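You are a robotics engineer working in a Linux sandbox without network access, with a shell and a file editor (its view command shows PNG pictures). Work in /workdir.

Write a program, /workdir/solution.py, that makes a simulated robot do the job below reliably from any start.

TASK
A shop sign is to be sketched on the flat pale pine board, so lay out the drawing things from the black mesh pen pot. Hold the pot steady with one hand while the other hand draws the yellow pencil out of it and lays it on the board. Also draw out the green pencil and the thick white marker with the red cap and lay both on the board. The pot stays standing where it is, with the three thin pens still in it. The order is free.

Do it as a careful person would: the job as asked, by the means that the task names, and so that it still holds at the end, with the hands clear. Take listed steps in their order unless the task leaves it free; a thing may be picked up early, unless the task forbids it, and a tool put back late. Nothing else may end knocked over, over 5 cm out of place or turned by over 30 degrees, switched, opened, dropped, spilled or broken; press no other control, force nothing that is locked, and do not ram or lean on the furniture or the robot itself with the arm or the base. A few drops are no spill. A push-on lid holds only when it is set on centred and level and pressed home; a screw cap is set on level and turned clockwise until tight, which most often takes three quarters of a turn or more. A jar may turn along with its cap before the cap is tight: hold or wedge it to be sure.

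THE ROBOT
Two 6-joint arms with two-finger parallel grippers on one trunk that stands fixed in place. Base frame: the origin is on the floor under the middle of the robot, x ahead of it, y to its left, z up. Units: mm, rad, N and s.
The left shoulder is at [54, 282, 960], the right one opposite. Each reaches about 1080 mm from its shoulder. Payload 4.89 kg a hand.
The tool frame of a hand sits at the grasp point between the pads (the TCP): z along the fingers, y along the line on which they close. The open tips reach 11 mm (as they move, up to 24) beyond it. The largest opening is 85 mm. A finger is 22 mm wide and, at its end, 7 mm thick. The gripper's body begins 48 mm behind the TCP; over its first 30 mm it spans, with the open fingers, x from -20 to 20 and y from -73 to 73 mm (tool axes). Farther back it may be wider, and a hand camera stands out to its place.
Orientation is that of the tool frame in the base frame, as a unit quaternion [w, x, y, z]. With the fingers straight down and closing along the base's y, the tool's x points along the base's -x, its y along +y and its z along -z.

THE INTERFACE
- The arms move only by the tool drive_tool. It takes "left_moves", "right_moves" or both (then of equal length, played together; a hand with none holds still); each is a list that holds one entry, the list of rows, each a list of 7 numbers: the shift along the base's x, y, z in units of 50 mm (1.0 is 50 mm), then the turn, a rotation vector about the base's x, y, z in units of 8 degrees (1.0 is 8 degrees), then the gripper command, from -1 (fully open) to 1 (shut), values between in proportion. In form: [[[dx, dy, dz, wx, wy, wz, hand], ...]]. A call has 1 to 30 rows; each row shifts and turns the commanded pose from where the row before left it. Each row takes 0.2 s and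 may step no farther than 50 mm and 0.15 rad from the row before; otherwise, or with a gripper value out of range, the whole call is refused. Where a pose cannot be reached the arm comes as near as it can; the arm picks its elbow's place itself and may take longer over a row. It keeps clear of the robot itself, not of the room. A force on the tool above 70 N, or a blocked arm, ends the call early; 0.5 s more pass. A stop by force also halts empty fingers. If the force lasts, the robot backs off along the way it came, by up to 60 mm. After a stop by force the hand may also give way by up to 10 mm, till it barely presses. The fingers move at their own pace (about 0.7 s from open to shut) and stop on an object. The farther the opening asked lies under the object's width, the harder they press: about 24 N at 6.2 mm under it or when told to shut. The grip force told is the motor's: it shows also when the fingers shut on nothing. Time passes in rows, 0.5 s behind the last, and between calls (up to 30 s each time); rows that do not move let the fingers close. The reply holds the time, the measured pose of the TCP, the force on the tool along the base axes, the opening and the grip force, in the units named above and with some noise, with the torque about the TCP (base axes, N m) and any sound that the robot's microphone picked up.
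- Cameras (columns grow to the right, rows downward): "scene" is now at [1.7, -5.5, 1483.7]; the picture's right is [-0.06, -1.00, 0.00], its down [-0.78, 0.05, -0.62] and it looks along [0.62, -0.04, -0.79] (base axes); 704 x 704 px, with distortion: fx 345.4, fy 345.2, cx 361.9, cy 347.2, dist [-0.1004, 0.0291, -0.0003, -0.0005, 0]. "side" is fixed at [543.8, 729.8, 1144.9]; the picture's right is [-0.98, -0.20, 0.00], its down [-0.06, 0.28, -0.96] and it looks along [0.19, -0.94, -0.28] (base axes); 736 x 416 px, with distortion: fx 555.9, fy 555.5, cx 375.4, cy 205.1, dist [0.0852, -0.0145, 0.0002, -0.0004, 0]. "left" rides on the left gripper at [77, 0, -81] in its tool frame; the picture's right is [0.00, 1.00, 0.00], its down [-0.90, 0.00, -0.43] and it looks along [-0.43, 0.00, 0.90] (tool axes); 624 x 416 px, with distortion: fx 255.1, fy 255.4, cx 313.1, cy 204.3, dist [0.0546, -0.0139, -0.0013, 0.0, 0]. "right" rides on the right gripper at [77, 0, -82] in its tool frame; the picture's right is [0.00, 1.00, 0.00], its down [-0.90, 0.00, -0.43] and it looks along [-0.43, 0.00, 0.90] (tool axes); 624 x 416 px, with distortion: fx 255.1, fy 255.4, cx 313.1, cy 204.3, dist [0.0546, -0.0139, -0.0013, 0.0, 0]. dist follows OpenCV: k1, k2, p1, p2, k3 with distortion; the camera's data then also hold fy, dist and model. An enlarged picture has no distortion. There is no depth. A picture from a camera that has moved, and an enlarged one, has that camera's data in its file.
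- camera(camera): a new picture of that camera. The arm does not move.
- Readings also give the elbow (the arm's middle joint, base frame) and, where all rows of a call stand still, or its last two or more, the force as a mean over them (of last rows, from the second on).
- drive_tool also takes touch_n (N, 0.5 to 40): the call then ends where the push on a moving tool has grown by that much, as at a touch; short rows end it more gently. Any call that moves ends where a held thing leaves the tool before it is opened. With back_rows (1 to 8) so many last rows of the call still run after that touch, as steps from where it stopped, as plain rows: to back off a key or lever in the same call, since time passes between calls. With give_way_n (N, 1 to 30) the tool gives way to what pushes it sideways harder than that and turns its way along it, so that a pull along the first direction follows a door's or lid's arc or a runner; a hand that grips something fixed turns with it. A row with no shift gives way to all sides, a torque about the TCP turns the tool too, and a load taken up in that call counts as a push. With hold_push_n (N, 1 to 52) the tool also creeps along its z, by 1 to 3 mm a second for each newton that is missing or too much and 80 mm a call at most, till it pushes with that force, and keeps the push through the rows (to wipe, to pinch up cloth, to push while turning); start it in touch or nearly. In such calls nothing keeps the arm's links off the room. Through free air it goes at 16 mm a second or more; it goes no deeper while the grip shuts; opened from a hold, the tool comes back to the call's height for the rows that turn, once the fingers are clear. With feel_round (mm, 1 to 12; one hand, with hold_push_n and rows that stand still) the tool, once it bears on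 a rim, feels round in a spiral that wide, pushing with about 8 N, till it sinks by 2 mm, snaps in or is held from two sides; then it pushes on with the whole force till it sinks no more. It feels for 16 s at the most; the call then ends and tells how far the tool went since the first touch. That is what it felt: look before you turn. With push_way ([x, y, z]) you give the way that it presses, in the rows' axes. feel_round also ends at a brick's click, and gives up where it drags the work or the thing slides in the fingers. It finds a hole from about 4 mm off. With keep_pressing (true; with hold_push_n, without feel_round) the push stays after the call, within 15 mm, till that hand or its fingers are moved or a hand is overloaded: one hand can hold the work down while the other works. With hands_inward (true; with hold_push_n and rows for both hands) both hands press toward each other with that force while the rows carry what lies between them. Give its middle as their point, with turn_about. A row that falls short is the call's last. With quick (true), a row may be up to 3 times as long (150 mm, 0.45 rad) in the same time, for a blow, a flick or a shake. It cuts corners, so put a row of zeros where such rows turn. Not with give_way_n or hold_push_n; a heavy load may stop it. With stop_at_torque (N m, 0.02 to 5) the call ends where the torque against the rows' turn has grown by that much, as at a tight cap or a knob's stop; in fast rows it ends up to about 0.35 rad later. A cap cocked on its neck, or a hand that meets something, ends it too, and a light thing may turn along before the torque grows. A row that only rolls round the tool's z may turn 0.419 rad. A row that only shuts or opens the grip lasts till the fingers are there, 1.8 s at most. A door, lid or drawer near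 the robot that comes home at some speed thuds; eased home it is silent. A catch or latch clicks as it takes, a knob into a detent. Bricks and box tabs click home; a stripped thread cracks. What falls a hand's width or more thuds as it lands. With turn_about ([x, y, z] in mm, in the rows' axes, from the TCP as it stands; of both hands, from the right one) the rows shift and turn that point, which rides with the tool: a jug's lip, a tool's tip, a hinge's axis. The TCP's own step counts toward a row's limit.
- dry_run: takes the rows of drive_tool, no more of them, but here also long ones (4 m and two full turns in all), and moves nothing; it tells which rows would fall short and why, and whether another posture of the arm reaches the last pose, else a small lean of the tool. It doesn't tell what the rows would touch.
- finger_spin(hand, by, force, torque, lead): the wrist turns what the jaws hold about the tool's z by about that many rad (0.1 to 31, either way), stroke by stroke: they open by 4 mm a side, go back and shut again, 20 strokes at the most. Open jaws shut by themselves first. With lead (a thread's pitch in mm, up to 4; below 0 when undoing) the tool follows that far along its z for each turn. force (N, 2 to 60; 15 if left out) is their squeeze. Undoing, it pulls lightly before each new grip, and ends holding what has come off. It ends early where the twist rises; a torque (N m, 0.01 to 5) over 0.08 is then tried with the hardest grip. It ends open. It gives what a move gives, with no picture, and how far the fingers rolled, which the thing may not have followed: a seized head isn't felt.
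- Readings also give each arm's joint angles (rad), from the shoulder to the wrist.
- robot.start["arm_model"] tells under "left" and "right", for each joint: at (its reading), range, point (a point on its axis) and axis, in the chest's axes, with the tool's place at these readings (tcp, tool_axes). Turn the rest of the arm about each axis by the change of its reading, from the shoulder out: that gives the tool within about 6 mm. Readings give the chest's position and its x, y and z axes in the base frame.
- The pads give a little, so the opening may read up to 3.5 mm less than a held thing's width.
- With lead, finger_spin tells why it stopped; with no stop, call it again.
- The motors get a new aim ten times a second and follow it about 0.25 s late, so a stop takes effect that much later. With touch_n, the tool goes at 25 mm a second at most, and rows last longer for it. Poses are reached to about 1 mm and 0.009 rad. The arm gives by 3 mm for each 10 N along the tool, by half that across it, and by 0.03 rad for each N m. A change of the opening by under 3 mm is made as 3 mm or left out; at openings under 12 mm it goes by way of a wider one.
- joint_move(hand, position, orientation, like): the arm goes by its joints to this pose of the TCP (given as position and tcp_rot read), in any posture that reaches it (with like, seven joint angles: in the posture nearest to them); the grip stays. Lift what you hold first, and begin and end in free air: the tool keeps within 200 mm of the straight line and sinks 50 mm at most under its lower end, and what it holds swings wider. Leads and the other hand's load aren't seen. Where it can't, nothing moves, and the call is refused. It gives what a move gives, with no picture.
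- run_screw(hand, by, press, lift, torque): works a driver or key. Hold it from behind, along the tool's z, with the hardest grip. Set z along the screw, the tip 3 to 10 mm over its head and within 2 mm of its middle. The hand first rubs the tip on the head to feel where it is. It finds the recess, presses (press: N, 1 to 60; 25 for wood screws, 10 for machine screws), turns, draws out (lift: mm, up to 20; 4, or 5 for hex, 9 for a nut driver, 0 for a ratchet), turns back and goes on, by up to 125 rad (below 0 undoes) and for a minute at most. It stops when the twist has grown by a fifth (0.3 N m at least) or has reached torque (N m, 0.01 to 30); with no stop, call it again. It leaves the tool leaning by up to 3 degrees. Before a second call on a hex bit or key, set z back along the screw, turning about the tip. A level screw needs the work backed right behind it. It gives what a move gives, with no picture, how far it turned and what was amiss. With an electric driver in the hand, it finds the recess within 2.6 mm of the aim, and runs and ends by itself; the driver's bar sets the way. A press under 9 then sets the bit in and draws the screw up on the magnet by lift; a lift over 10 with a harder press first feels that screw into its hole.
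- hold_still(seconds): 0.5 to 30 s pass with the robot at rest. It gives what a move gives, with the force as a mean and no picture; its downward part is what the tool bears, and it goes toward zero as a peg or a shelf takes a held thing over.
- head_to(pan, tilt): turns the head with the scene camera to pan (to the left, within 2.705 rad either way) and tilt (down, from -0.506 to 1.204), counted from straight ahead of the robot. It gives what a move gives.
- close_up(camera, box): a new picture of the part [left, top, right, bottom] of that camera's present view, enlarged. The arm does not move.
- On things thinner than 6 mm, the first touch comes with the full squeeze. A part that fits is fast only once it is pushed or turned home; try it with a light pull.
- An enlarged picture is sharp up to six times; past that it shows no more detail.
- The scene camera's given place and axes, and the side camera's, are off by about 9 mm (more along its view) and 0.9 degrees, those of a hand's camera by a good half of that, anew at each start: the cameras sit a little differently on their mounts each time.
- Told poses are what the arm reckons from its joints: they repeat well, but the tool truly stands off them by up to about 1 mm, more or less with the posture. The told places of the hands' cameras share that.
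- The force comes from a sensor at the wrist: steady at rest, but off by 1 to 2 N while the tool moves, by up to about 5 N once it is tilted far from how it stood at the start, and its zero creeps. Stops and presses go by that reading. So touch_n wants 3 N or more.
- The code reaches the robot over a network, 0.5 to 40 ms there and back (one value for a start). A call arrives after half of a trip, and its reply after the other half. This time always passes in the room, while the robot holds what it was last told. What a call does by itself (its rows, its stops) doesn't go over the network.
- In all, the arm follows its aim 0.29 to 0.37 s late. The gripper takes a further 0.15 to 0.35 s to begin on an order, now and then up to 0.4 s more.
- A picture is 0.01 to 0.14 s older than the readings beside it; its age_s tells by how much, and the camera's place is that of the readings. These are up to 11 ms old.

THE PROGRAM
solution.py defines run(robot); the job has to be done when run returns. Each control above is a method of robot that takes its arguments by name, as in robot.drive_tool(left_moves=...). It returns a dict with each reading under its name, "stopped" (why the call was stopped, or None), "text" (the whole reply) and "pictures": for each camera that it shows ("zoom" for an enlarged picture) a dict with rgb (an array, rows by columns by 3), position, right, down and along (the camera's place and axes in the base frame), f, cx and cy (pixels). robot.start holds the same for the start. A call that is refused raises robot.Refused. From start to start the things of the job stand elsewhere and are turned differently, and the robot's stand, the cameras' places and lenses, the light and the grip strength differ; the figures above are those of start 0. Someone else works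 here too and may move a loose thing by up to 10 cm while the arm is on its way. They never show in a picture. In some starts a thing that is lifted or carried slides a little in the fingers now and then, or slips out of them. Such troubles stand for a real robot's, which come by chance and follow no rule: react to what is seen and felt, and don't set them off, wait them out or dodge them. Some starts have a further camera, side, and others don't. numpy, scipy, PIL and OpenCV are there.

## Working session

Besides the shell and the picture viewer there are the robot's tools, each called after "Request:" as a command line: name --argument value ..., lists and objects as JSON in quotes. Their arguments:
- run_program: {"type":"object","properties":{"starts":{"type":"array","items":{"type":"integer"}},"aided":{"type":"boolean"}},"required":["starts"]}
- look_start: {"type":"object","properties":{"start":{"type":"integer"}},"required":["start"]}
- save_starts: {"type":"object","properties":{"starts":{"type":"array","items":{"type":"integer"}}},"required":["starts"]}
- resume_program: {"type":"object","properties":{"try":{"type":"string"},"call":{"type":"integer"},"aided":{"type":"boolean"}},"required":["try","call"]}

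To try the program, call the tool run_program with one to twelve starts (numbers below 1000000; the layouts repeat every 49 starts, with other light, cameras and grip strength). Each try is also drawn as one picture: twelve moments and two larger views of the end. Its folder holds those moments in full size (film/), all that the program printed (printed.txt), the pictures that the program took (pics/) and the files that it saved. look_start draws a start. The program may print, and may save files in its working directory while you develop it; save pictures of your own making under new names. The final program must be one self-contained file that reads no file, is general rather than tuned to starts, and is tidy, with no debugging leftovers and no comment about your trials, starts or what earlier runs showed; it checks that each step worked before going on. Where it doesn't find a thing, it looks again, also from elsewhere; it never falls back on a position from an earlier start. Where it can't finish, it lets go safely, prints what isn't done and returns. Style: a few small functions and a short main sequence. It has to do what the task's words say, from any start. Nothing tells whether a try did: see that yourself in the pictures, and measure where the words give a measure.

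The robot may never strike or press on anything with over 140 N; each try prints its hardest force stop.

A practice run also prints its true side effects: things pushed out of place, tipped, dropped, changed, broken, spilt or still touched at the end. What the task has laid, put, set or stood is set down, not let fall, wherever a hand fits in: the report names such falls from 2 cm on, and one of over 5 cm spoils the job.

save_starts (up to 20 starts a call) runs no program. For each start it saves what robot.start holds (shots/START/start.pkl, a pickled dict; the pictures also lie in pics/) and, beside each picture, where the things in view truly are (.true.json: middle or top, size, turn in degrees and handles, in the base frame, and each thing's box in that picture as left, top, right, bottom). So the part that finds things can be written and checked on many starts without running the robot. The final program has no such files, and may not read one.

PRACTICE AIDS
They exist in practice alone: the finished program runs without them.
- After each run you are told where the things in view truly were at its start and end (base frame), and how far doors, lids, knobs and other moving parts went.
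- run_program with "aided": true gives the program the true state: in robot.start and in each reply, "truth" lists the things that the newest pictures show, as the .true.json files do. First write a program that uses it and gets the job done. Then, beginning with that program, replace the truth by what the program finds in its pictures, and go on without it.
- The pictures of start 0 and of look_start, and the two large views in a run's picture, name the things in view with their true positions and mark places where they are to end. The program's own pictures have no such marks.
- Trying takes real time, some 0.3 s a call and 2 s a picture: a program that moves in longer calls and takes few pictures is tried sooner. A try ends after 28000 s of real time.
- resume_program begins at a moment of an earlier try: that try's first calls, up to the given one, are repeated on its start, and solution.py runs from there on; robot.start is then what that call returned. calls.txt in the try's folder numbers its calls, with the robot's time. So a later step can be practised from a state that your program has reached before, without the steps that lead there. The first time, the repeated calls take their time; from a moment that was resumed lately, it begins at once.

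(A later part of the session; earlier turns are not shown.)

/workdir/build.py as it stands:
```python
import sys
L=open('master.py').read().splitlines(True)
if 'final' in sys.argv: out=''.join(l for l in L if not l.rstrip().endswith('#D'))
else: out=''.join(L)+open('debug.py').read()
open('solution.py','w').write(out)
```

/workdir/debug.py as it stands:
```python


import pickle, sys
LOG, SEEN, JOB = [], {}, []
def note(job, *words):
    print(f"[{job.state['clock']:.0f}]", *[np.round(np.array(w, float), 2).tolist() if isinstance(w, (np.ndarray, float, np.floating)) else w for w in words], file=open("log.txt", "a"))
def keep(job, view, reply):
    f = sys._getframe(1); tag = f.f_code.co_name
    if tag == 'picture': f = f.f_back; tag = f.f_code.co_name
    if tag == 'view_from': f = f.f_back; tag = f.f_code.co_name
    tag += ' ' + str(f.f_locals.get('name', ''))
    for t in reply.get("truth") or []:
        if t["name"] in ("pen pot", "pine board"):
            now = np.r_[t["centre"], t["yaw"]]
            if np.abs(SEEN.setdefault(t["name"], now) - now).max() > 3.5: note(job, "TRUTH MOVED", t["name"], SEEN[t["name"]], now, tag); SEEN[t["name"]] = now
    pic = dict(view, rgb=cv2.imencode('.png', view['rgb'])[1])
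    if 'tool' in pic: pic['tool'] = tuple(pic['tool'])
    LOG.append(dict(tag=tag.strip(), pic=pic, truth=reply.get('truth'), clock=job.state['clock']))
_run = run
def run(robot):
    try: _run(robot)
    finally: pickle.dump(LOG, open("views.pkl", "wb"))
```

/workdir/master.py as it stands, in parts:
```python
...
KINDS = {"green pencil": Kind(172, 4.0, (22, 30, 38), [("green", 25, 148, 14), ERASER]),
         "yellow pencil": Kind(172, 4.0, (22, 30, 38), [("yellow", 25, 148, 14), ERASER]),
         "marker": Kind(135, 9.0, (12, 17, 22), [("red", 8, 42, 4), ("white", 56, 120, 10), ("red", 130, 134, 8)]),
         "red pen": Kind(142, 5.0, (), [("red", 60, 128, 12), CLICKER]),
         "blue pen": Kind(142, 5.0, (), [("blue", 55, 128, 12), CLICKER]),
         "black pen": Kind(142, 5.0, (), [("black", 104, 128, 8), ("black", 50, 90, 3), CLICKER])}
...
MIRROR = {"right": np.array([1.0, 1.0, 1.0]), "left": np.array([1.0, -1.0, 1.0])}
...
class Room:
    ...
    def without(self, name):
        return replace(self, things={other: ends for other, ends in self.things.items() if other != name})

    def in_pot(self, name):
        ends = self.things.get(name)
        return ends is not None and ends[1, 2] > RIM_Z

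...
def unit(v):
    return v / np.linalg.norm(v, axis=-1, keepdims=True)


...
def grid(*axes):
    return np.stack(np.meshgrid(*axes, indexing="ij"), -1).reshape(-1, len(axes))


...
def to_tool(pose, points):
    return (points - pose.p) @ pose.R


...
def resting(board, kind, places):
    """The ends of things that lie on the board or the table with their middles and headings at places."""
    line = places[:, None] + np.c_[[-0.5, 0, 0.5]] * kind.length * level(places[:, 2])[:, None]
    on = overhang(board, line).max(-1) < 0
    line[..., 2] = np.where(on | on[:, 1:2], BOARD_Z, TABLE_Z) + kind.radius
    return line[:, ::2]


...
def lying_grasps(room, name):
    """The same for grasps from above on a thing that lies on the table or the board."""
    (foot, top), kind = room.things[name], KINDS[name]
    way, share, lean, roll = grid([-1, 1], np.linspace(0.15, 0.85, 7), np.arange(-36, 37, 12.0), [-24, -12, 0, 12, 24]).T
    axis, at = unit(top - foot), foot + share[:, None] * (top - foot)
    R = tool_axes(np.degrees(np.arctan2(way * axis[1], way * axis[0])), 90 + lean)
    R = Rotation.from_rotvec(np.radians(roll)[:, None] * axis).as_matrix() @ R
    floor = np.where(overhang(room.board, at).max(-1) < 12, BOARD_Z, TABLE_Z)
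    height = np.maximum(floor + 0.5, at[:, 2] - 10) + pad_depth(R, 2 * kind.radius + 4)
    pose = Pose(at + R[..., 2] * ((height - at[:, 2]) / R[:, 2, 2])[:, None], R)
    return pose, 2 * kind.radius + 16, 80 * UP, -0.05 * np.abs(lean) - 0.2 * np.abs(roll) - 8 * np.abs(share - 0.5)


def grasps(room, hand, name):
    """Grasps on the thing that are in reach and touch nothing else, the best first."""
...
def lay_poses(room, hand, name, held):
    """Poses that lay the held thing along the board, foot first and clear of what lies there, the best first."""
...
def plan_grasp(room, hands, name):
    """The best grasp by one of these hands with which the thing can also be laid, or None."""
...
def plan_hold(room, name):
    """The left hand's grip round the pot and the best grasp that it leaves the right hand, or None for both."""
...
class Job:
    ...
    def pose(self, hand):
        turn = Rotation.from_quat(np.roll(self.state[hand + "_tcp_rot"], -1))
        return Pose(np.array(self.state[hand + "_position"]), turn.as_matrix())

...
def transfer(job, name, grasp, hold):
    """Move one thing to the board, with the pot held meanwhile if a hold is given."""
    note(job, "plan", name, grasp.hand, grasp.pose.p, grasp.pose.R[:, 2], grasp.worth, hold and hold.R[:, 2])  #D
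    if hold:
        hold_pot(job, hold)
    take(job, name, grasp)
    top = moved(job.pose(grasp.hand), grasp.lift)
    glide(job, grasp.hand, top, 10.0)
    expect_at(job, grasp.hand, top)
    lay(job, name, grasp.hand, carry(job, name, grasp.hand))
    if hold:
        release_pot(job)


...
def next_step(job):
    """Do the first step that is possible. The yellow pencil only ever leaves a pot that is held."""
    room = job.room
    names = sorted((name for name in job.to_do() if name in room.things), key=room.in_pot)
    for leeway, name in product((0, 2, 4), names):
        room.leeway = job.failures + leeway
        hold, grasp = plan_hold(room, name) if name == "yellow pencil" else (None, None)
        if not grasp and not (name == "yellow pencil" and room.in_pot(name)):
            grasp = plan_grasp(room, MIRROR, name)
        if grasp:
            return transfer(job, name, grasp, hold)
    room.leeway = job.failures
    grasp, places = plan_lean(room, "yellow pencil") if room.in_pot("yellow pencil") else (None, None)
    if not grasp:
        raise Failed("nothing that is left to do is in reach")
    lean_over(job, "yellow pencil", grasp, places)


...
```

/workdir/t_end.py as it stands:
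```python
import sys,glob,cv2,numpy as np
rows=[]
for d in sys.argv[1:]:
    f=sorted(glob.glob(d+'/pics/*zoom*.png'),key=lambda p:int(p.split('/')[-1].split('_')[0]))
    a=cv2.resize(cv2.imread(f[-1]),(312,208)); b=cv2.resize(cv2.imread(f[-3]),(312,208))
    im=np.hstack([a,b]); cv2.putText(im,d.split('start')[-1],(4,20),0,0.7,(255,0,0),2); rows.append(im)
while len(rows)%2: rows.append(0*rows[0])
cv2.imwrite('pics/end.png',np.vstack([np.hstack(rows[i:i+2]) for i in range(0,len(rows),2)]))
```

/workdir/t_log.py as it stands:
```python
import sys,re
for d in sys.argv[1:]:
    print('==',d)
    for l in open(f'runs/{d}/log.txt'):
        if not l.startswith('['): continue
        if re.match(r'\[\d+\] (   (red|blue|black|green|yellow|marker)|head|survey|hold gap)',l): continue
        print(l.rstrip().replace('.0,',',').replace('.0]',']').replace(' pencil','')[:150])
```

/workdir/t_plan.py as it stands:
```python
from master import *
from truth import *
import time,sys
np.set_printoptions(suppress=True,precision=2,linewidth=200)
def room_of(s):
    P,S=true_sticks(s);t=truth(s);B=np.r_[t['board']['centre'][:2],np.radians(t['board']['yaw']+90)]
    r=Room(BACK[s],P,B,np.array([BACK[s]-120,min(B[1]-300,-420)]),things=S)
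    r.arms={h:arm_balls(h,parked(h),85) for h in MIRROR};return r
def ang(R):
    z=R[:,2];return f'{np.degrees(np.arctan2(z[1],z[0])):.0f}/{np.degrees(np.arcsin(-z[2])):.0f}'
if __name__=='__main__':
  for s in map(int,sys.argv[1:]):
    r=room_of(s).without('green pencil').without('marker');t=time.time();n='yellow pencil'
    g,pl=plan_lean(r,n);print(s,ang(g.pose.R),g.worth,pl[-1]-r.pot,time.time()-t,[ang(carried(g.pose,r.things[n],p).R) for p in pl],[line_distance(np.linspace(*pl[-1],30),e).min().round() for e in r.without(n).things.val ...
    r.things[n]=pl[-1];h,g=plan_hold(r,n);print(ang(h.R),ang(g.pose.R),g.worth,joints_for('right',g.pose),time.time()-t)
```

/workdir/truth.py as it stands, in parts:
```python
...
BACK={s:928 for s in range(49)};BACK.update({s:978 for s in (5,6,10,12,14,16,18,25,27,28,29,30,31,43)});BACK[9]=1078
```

```bash
cd /workdir; awk '{print $1,$2,$4}' runs/031_start3019/calls.txt | grep -v drive_tool | tr '\n' ';' | cut -c1-2600; echo; ls runs/031_start3019/ ; ls runs/031_start3019/pics | grep png | tr '\n' ' ' | sed 's/.png//g'
```

```text
3 6.1 head_to;4 6.1 camera;5 6.1 close_up;7 9.1 close_up;9 11.8 close_up;11 14.3 close_up;14 24.2 close_up;16 26.5 close_up;18 29.6 close_up;21 40.7 close_up;31 66.5 head_to;32 66.5 camera;33 66.5 close_up;35 69.5 close_up;37 72.1 close_up;39 74.6 close_up;42 84.4 close_up;44 86.7 close_up;46 89.8 close_up;48 97.4 head_to;49 97.4 camera;50 97.4 close_up;52 101.2 close_up;55 110.7 close_up;62 126.8 camera;69 144.6 head_to;70 144.6 camera;71 144.6 close_up;73 147.5 close_up;75 150.2 close_up;77 152.7 close_up;80 162.4 close_up;82 164.7 close_up;84 167.8 close_up;87 189.8 close_up;95 207.8 close_up;108 241.9 head_to;109 241.9 camera;110 241.9 close_up;112 244.8 close_up;114 247.5 close_up;116 250.0 close_up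;119 259.7 close_up;121 262.0 close_up;123 265.1 close_up;125 273.2 head_to;126 273.2 camera;127 273.2 close_up;129 277.6 close_up;132 286.8 close_up;141 305.7 close_up;152 334.2 head_to;153 334.2 camera;154 334.3 close_up;156 337.2 close_up;158 339.9 close_up;160 342.4 close_up;163 352.1 close_up;165 354.4 close_up;167 357.5 close_up;169 365.6 head_to;170 365.6 camera;171 365.6 close_up;173 369.8 close_up;176 378.9 close_up;185 397.8 close_up;196 426.2 head_to;197 426.2 camera;198 426.2 close_up;200 429.1 close_up;202 431.8 close_up;204 434.3 close_up;207 444.0 close_up;209 446.3 close_up;211 449.4 close_up;213 457.5 head_to;214 457.5 camera;215 457.5 close_up;217 461.7 close_up;220 470.8 close_up;229 490.5 close_up;240 519.7 head_to;241 519.7 camera;242 519.7 close_up;244 522.7 close_up;246 525.4 close_up;248 527.9 close_up;251 537.6 close_up;253 539.9 close_up;255 543.0 close_up;257 551.5 head_to;258 551.5 camera;259 551.5 close_up;261 555.7 close_up;264 565.0 close_up;273 583.6 close_up;284 612.2 head_to;285 612.2 camera;286 612.2 close_up;288 615.2 close_up;290 617.9 close_up;292 620.4 close_up;295 630.1 close_up;297 632.4 close_up;299 635.5 close_up;301 643.6 head_to;302 643.6 camera;303 643.7 close_up;305 647.9 close_up;308 656.7 close_up;316 674.1 close_up;

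calls.txt
film
film.png
pics
printed.txt
solution.py
000_left 000_right 000_scene 000_side 005_scene 006_zoom 008_zoom 011_zoom 013_zoom 018_zoom 020_zoom 023_zoom 027_zoom 042_scene 043_zoom 045_zoom 048_zoom 050_zoom 055_zoom 057_zoom 060_zoom 064_scene 065_zoom 067_zoom 072_zoom 081_left 091_scene 092_zoom 094_zoom 096_zoom 099_zoom 103_zoom 105_zoom 107_zoom 112_zoom 121_zoom 138_scene 139_zoom 141_zoom 143_zoom 145_zoom 149_zoom 151_zoom 153_zoom 156_scene 157_zoom 159_zoom 162_zoom 173_zoom 186_scene 187_zoom 189_zoom 191_zoom 193_zoom 197_zoom 199_zoom 201_zoom 204_scene 205_zoom 207_zoom 210_zoom 220_zoom 233_scene 234_zoom 236_zoom 238_zoom 240_zoom 243_zoom 245_zoom 248_zoom 251_scene 252_zoom 254_zoom 257_zoom 267_zoom 280_scene 281_zoom 283_zoom 285_zoom 287_zoom 290_zoom 292_zoom 294_zoom 298_scene 299_zoom 301_zoom 304_zoom 314_zoom 326_scene 327_zoom 329_zoom 331_zoom 333_zoom 336_zoom 338_zoom 340_zoom 343_scene 344_zoom 346_zoom 349_zoom 357_zoom 
```

View /workdir/runs/031_start3019/film.png

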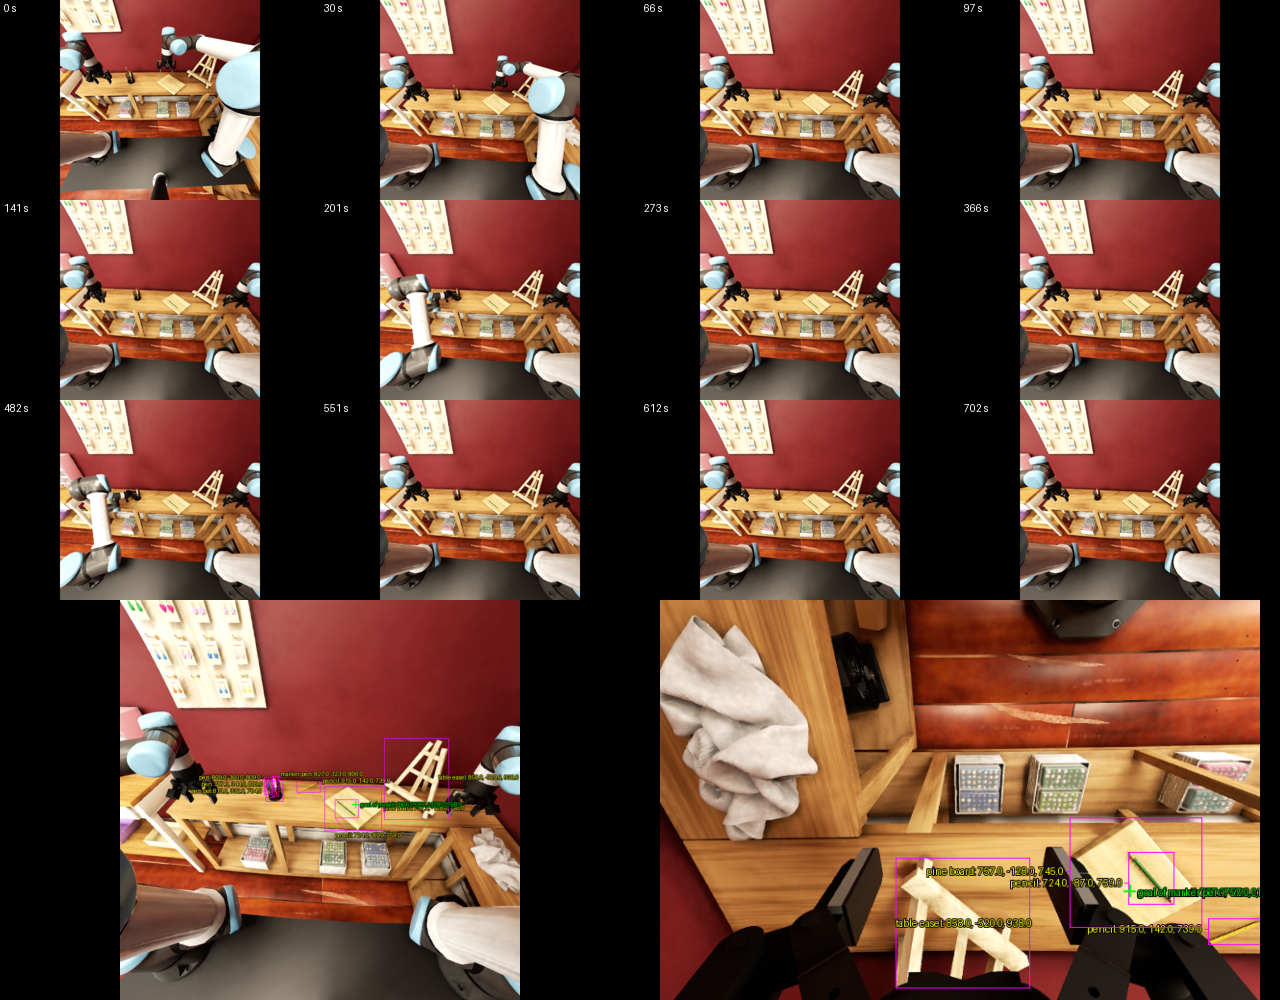

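```bash
cd /workdir; python3 - <<'EOF'
import cv2,numpy as np,json
from master import *
L=['159_zoom','173_zoom','220_zoom','267_zoom','314_zoom','357_zoom']
T=[]
for p in L:
    im=cv2.imread(f'runs/031_start3019/pics/{p}.png');j=json.load(open(f'runs/031_start3019/pics/{p}.json'))
    print(p,j)
    T.append(cv2.resize(im,(540,360)))
cv2.imwrite('pics/m.png',np.vstack([np.hstack(T[i:i+3]) for i in (0,3)]))
EOF
sed -n 141,152p runs/031_start3019/calls.txt
```

```text
159_zoom {'position': [772.5, 204.5, 1020.8], 'right': [0.3454, 0.9384, -0.0071], 'down': [0.8326, -0.3029, 0.4638], 'along': [0.433, -0.1661, -0.8859], 'f': 344.8, 'cx': 313.3, 'cy': 201.6, 'age_s': 0.09}
173_zoom {'position': [906.1, 37.7, 887.9], 'right': [-0.6995, -0.5876, -0.4068], 'down': [-0.7146, 0.5805, 0.3902], 'along': [0.0068, 0.5636, -0.826], 'f': 346.5, 'cx': 313.3, 'cy': 268.8, 'age_s': 0.072}
220_zoom {'position': [810.5, 152.9, 887.7], 'right': [0.6993, 0.5901, 0.4036], 'down': [0.4491, -0.8019, 0.3943], 'along': [0.5562, -0.0945, -0.8256], 'f': 346.5, 'cx': 313.3, 'cy': 268.8, 'age_s': 0.073}
267_zoom {'position': [785.0, 209.6, 850.0], 'right': [0.7015, 0.5855, 0.4064], 'down': [0.1809, -0.6978, 0.6931], 'along': [0.6894, -0.4127, -0.5953], 'f': 346.5, 'cx': 313.3, 'cy': 268.8, 'age_s': 0.094}
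314_zoom {'position': [853.4, 90.7, 905.9], 'right': [-0.7029, -0.5827, -0.4078], 'down': [-0.646, 0.763, 0.0234], 'along': [0.2975, 0.28, -0.9128], 'f': 346.5, 'cx': 313.3, 'cy': 268.8, 'age_s': 0.087}
357_zoom {'position': [789.6, 203.5, 872.0], 'right': [0.7059, 0.582, 0.4037], 'down': [0.3162, -0.769, 0.5556], 'along': [0.6338, -0.2645, -0.7268], 'f': 346.5, 'cx': 313.3, 'cy': 268.8, 'age_s': 0.077}
141 305.7 s close_up
142 306.7 s drive_tool
143 309.6 s drive_tool
144 311.6 s drive_tool
145 313.7 s drive_tool
146 316.3 s drive_tool
147 322.0 s drive_tool
148 324.7 s drive_tool
149 326.7 s drive_tool
150 329.4 s drive_tool
151 333.2 s drive_tool
152 334.2 s head_to
```

View /workdir/pics/m.png

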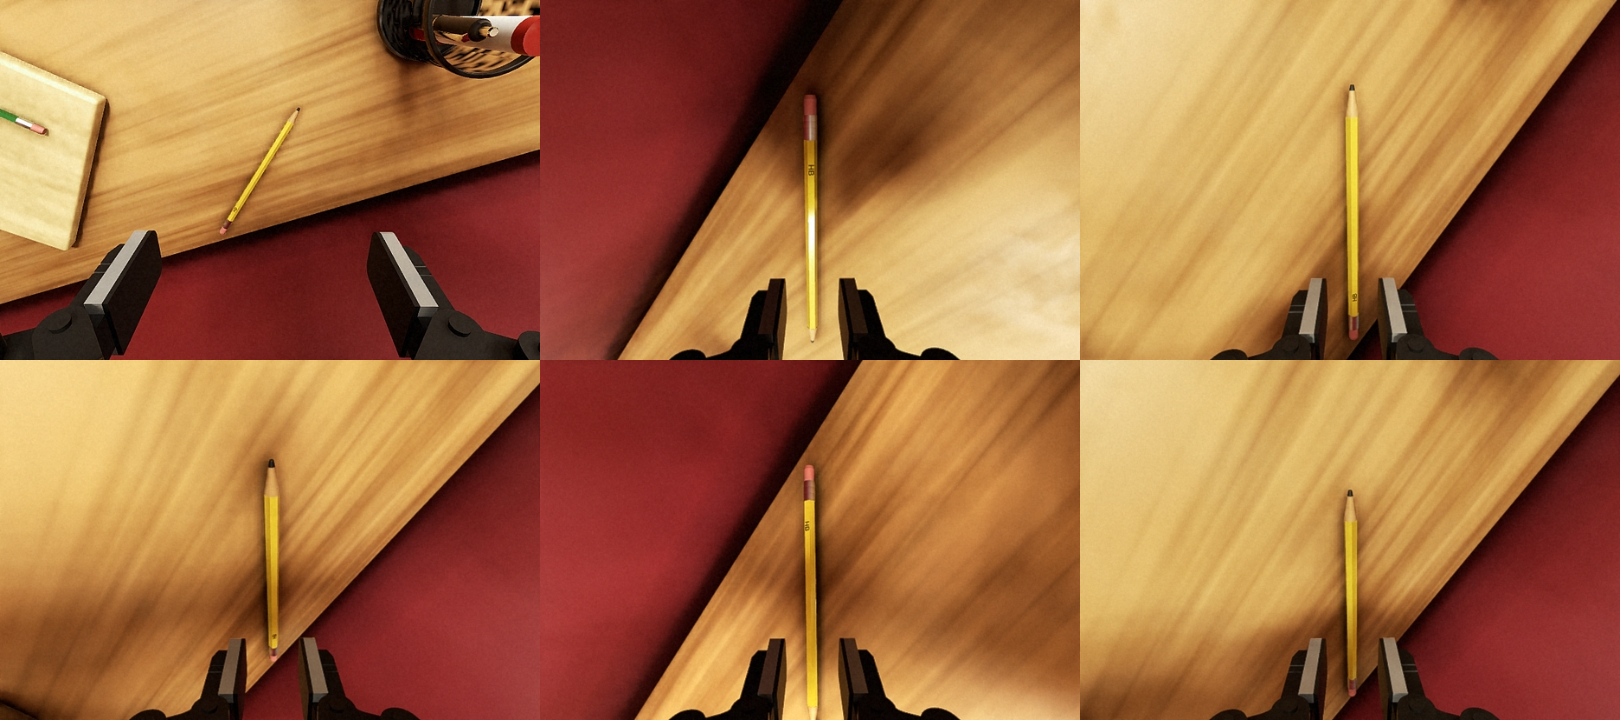

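```bash
cd /workdir; cat > t_map.py <<'EOF'
from t_plan import *
import master
from multiprocessing import Pool
def one(a):
    s,n,dx,y,h=a
    r=room_of(s).without(n);k=KINDS[n]
    e=resting(r.board,k,np.array([[r.back-dx,y,np.radians(h)]]))[0]
    if e[:,0].max()>r.back+15: return ' .'
    r.things[n]=e;ax=unit(e[1]-e[0])
    G=[g for hand in MIRROR for g in grasps(r,hand,n)]
    G.sort(key=lambda g:round(abs(np.degrees(np.arcsin(g.pose.R[2,1])))))
    for g in G[:200:4]:
        if lay_poses(r,g.hand,n,to_tool(g.pose,e)): return '%2d'%round(abs(np.degrees(np.arcsin(g.pose.R[2,1]))))
    return ' X'
if __name__=='__main__':
  n=sys.argv[1]
  with Pool(2) as P:
    for s in map(int,sys.argv[2:]):
        print('layout',s,'back',BACK[s],'pot',room_of(s).pot,'board',room_of(s).board)
        for dx in (10,25,45,65,90,120):
            print('%3d'%dx,' | '.join(' '.join(P.map(one,[(s,n,dx,y,h) for h in (90,110,130,160,200,250,270,300)])) for y in (60,140)))
EOF
time python3 t_map.py "yellow pencil" 30 32
```

```text
layout 30 back 978 pot [807. 332. 735.] board [ 757.   -128.      3.93]
 10 24  .  .  .  .  . 24  . | 24  .  .  .  .  . 24  .
 25 12  0  .  .  .  0 12  . | 12  0  .  .  .  0 12  .
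 45  0  0  0  .  .  0  0  0 |  0  0  0  .  .  0  0  0
 65  0  0  0  .  .  0  0  0 |  0  0  0  .  .  0  0  0
 90  0  0  0  0  0  0  0  0 |  0  0  0  0  0  0  0  0
120  0  0  0  0  0  0  0  0 |  0  0  0  0  0  0  0  0
layout 32 back 928 pot [838. 410. 735.] board [718.   -97.     1.47]
 10 24  .  .  .  .  . 24  . | 24  .  .  .  .  . 24  .
 25 12  0  .  .  .  0 12  . | 12  0  .  .  .  0 12  .
 45  0  0  0  .  .  0  0  0 |  0  0  0  .  .  0  0  0
 65  0  0  0  .  .  0  0  0 |  0  0  0  .  .  0  0  0
 90  0  0  0  0  0  0  0  0 |  0  0  0  0  0  0  0  0
120  0  0  0  0  0  0  0  0 |  0  0  0  0  0  0  0  0
real	0m22.461s
user	0m41.361s
sys	0m2.095s
```

```bash
cd /workdir; python3 - <<'EOF'
s=open('master.py').read()
def rep(a,b,n=1):
    global s
    assert s.count(a)==n,(a,s.count(a))
    s=s.replace(a,b)
rep('''    """The same for grasps from above on a thing that lies on the table or the board."""
    (foot, top), kind = room.things[name], KINDS[name]
    way, share, lean, roll = grid([-1, 1], np.linspace(0.15, 0.85, 7), np.arange(-36, 37, 12.0), [-24, -12, 0, 12, 24]).T
''','''    """The same for grasps from above on a lying thing. Rolled far round a thin one, the fingers would close over it."""
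    (foot, top), kind = room.things[name], KINDS[name]
    rolls = np.linspace(-1, 1, 5) * kind.radius * (1.5 + 0.4 * min(room.leeway, 4))
    way, share, lean, roll = grid([-1, 1], np.linspace(0.15, 0.85, 7), np.arange(-36, 37, 12.0), rolls).T
''')
rep('''    for leeway, name in product((0, 2, 4), names):
        room.leeway = job.failures + leeway
        hold, grasp = plan_hold(room, name) if name == "yellow pencil" else (None, None)
        if not grasp and not (name == "yellow pencil" and room.in_pot(name)):
            grasp = plan_grasp(room, MIRROR, name)
''','''    for leeway, name in product((0, 2, 4), names if job.failures < 3 else names[::-1]):
        room.leeway = job.failures + leeway
        must_hold = name == "yellow pencil" and room.in_pot(name)
        may_hold = name == "yellow pencil" and room.leeway == 0
        hold, grasp = plan_hold(room, name) if must_hold or may_hold else (None, None)
        if not grasp and not must_hold:
            grasp = plan_grasp(room, MIRROR, name)
''')
rep("grasp.pose.R[:, 2], grasp.worth, hold and","grasp.pose.R[:, 2], np.degrees(np.arcsin(grasp.pose.R[2, 1])), grasp.worth, hold and")
open('master.py','w').write(s)
EOF
python3 build.py; python3 -c "import solution"
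```

```text
(no output)
```

Request:
resume_program --try "031_start3019" --call 107

```text
start 3019: the program ran to its end; ended at 494 s after 134 calls; force stops 0; side effects: none; picture: runs/032_start3019/film.png
truly, at the start (base frame, mm): pen pot middle [807.0, 332.0, 784.0], turned 155.0 degrees; pencil middle [781.0, 313.0, 824.0], turned 36.0 degrees; pine board middle [757.0, -128.0, 745.0], turned 135.0 degrees; pencil middle [833.0, 350.0, 824.0], turned -143.0 degrees; marker pen middle [821.0, 323.0, 806.0], turned -99.0 degrees; pen middle [782.0, 345.0, 810.0], turned -23.0 degrees; pen middle [804.0, 360.0, 810.0], turned -85.0 degrees; pen middle [809.0, 304.0, 810.0], turned 91.0 degrees
truly, at the end (base frame, mm): pen pot middle [807.0, 331.0, 784.0], turned 155.0 degrees; pencil middle [799.0, -169.0, 759.0], turned 43.0 degrees; pine board middle [757.0, -128.0, 745.0], turned 135.0 degrees; pencil middle [720.0, -88.0, 759.0], turned -137.0 degrees; marker pen middle [758.0, -126.0, 764.0], turned -122.0 degrees; table easel middle [858.0, -520.0, 938.0], turned -138.0 degrees; pen middle [782.0, 344.0, 810.0], turned -18.0 degrees; pen middle [804.0, 360.0, 809.0], turned -86.0 degrees
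Done: both pencils and the marker lie on the board.
```

```bash
cd /workdir; python3 t_log.py 032_start3019 | grep -vE "back|lying"; python3 - <<'EOF'
import cv2,numpy as np
L=[('3013',p) for p in sorted(__import__('os').listdir('runs/031_start3013/pics')) if p.endswith('png')]
print(' '.join(p[:-4] for _,p in L))
EOF
awk '{print $1,$2,$4}' runs/031_start3013/calls.txt | grep -v drive_tool | tr '\n' ';' | sed 's/close_up/z/g'
```

```text
== 032_start3019
[275]    wide yellow 0.34 [[856, 220, 739], [968, 89, 739]]
[283]    near yellow 0.47 [[854, 203, 739], [965, 71, 739]]
[283] plan green right [725.49, -86.46, 779.8] [-0, -0, -1] 0.0 9.36 None
[289] aim green right 0.55 -2.51
[295] gap 7.0 28.9 [0.1, 0.3, -0.2]
[299] board 0.99 7.0
[304] down 0.11 [0, 0.8, 0.1] 7.0
[349]    wide yellow 0.34 [[855, 220, 739], [967, 89, 739]]
[357]    near yellow 0.48 [[854, 203, 739], [965, 71, 739]]
[357] plan yellow left [909.31, 137.03, 759.8] [0, -0, -1] 0.0 9.16 None
[363] aim yellow left 0.76 0.2
[370] gap 6.4 28.2 [0.2, -0.3, 0.6]
[376] board 0.67 6.4
[380] down -0.14 [0.6, -1.3, -0.1] 6.4
[421] plan marker left [821.77, 329.07, 874.24] [-0.08, -0.46, -0.88] -0.23 9.54 None
[429] aim marker left 0.5 0.02
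[435] gap 16.6 28.5 [0.7, -1.7, -1.2]
[449] board 0.62 16.6
[454] down -0.66 [1, -2.2, -0.6] 16.6
000_left 000_right 000_scene 000_side 005_scene 006_zoom 008_zoom 011_zoom 013_zoom 018_zoom 020_zoom 023_zoom 027_zoom 035_right 044_scene 045_zoom 047_zoom 050_zoom 052_zoom 057_zoom 059_zoom 062_zoom 066_zoom 074_right 083_scene 084_zoom 086_zoom 088_zoom 091_zoom 095_zoom 097_zoom 099_zoom 103_zoom 110_right 120_scene 121_zoom 123_zoom 125_zoom 127_zoom 131_zoom 133_zoom 135_zoom 140_zoom 149_zoom 160_scene 161_zoom 163_zoom 165_zoom 167_zoom 171_zoom 173_zoom 175_zoom 179_zoom 187_zoom 195_right 208_scene 209_zoom 211_zoom 213_zoom 215_zoom 218_zoom 220_zoom 223_zoom 226_zoom 233_right 243_scene 244_zoom 246_zoom 248_zoom 250_zoom 253_zoom 255_zoom 257_zoom
3 6.6 head_to;4 6.6 camera;5 6.7 z;7 10.1 z;9 12.9 z;11 15.5 z;14 24.3 z;16 26.9 z;18 30.1 z;21 43.6 z;27 60.8 camera;33 77.8 head_to;34 77.9 camera;35 77.9 z;37 81.3 z;39 84.1 z;41 86.7 z;44 95.2 z;46 97.8 z;48 101.0 z;51 115.0 z;57 130.7 camera;63 145.5 head_to;64 145.5 camera;65 145.5 z;67 149.0 z;69 151.8 z;71 154.4 z;74 162.9 z;76 165.5 z;78 168.7 z;81 180.3 z;87 190.7 camera;94 207.7 head_to;95 207.8 camera;96 207.8 z;98 211.2 z;100 214.0 z;102 216.6 z;105 225.2 z;107 227.8 z;109 231.0 z;112 250.7 z;120 268.0 z;129 291.6 head_to;130 291.6 camera;131 291.6 z;133 295.1 z;135 297.9 z;137 300.5 z;140 309.0 z;142 311.6 z;144 314.8 z;147 335.0 z;155 352.2 z;162 368.5 camera;172 397.5 head_to;173 397.6 camera;174 397.6 z;176 401.1 z;178 403.9 z;180 406.5 z;183 415.1 z;185 417.6 z;187 420.8 z;190 434.6 z;196 451.6 camera;204 472.2 head_to;205 472.2 camera;206 472.3 z;208 475.7 z;210 478.5 z;212 481.1 z;215 489.6 z;217 492.2 z;219 495.4 z;
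```

```bash
cd /workdir; python3 - <<'EOF'
import cv2,numpy as np
L=[('3013','125_zoom'),('3013','149_zoom'),('3013','165_zoom'),('3013','187_zoom')]
T=[cv2.resize(cv2.imread(f'runs/031_start{s}/pics/{p}.png'),(312,208)) for s,p in L]
import os;os.system('python3 t_end.py runs/031_start*')
cv2.imwrite('pics/m.png',np.vstack([np.hstack(T),cv2.imread('pics/end.png')]))
EOF
```

```text
(no output)
```

View /workdir/pics/m.png

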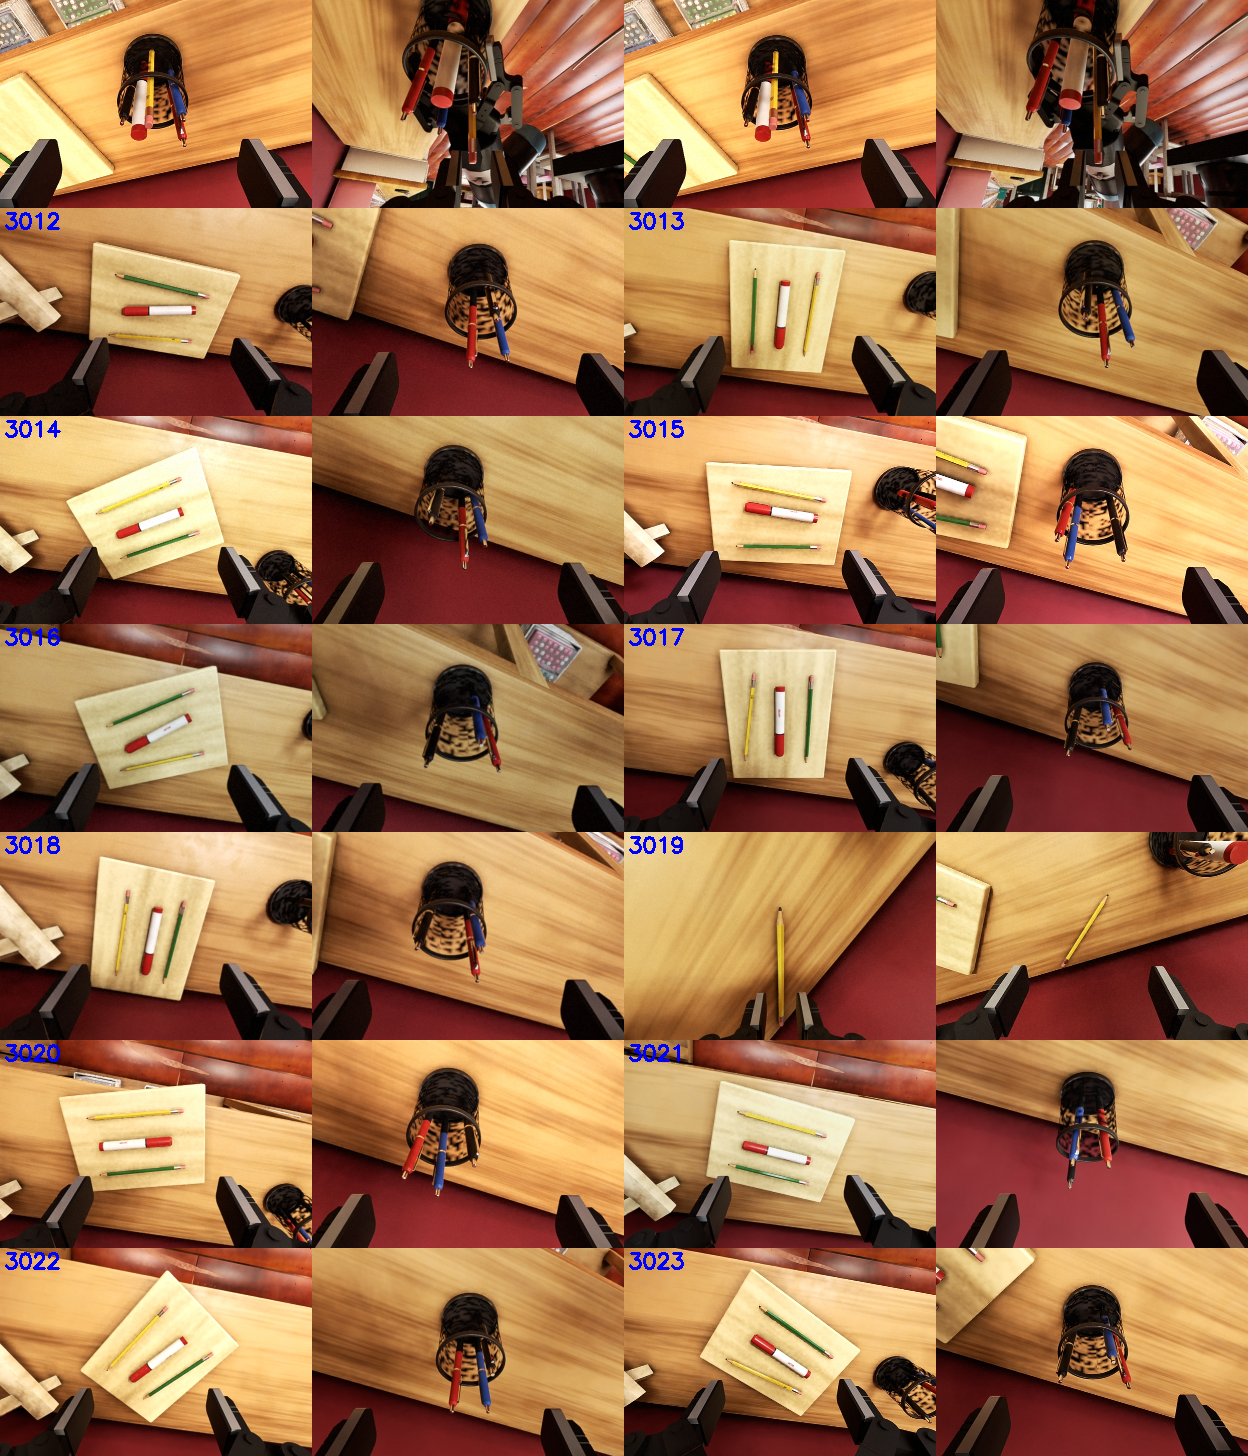

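```bash
cd /workdir; cp master.py old/master_033.py; python3 build.py final; grep -cE "note\(|keep\(|JOB|open\(|truth|#D|pickle" solution.py; python3 -c "import solution"; md5sum solution.py
```

```text
0
27df4996f162af7bbbeafb169ed851ff  solution.py
```

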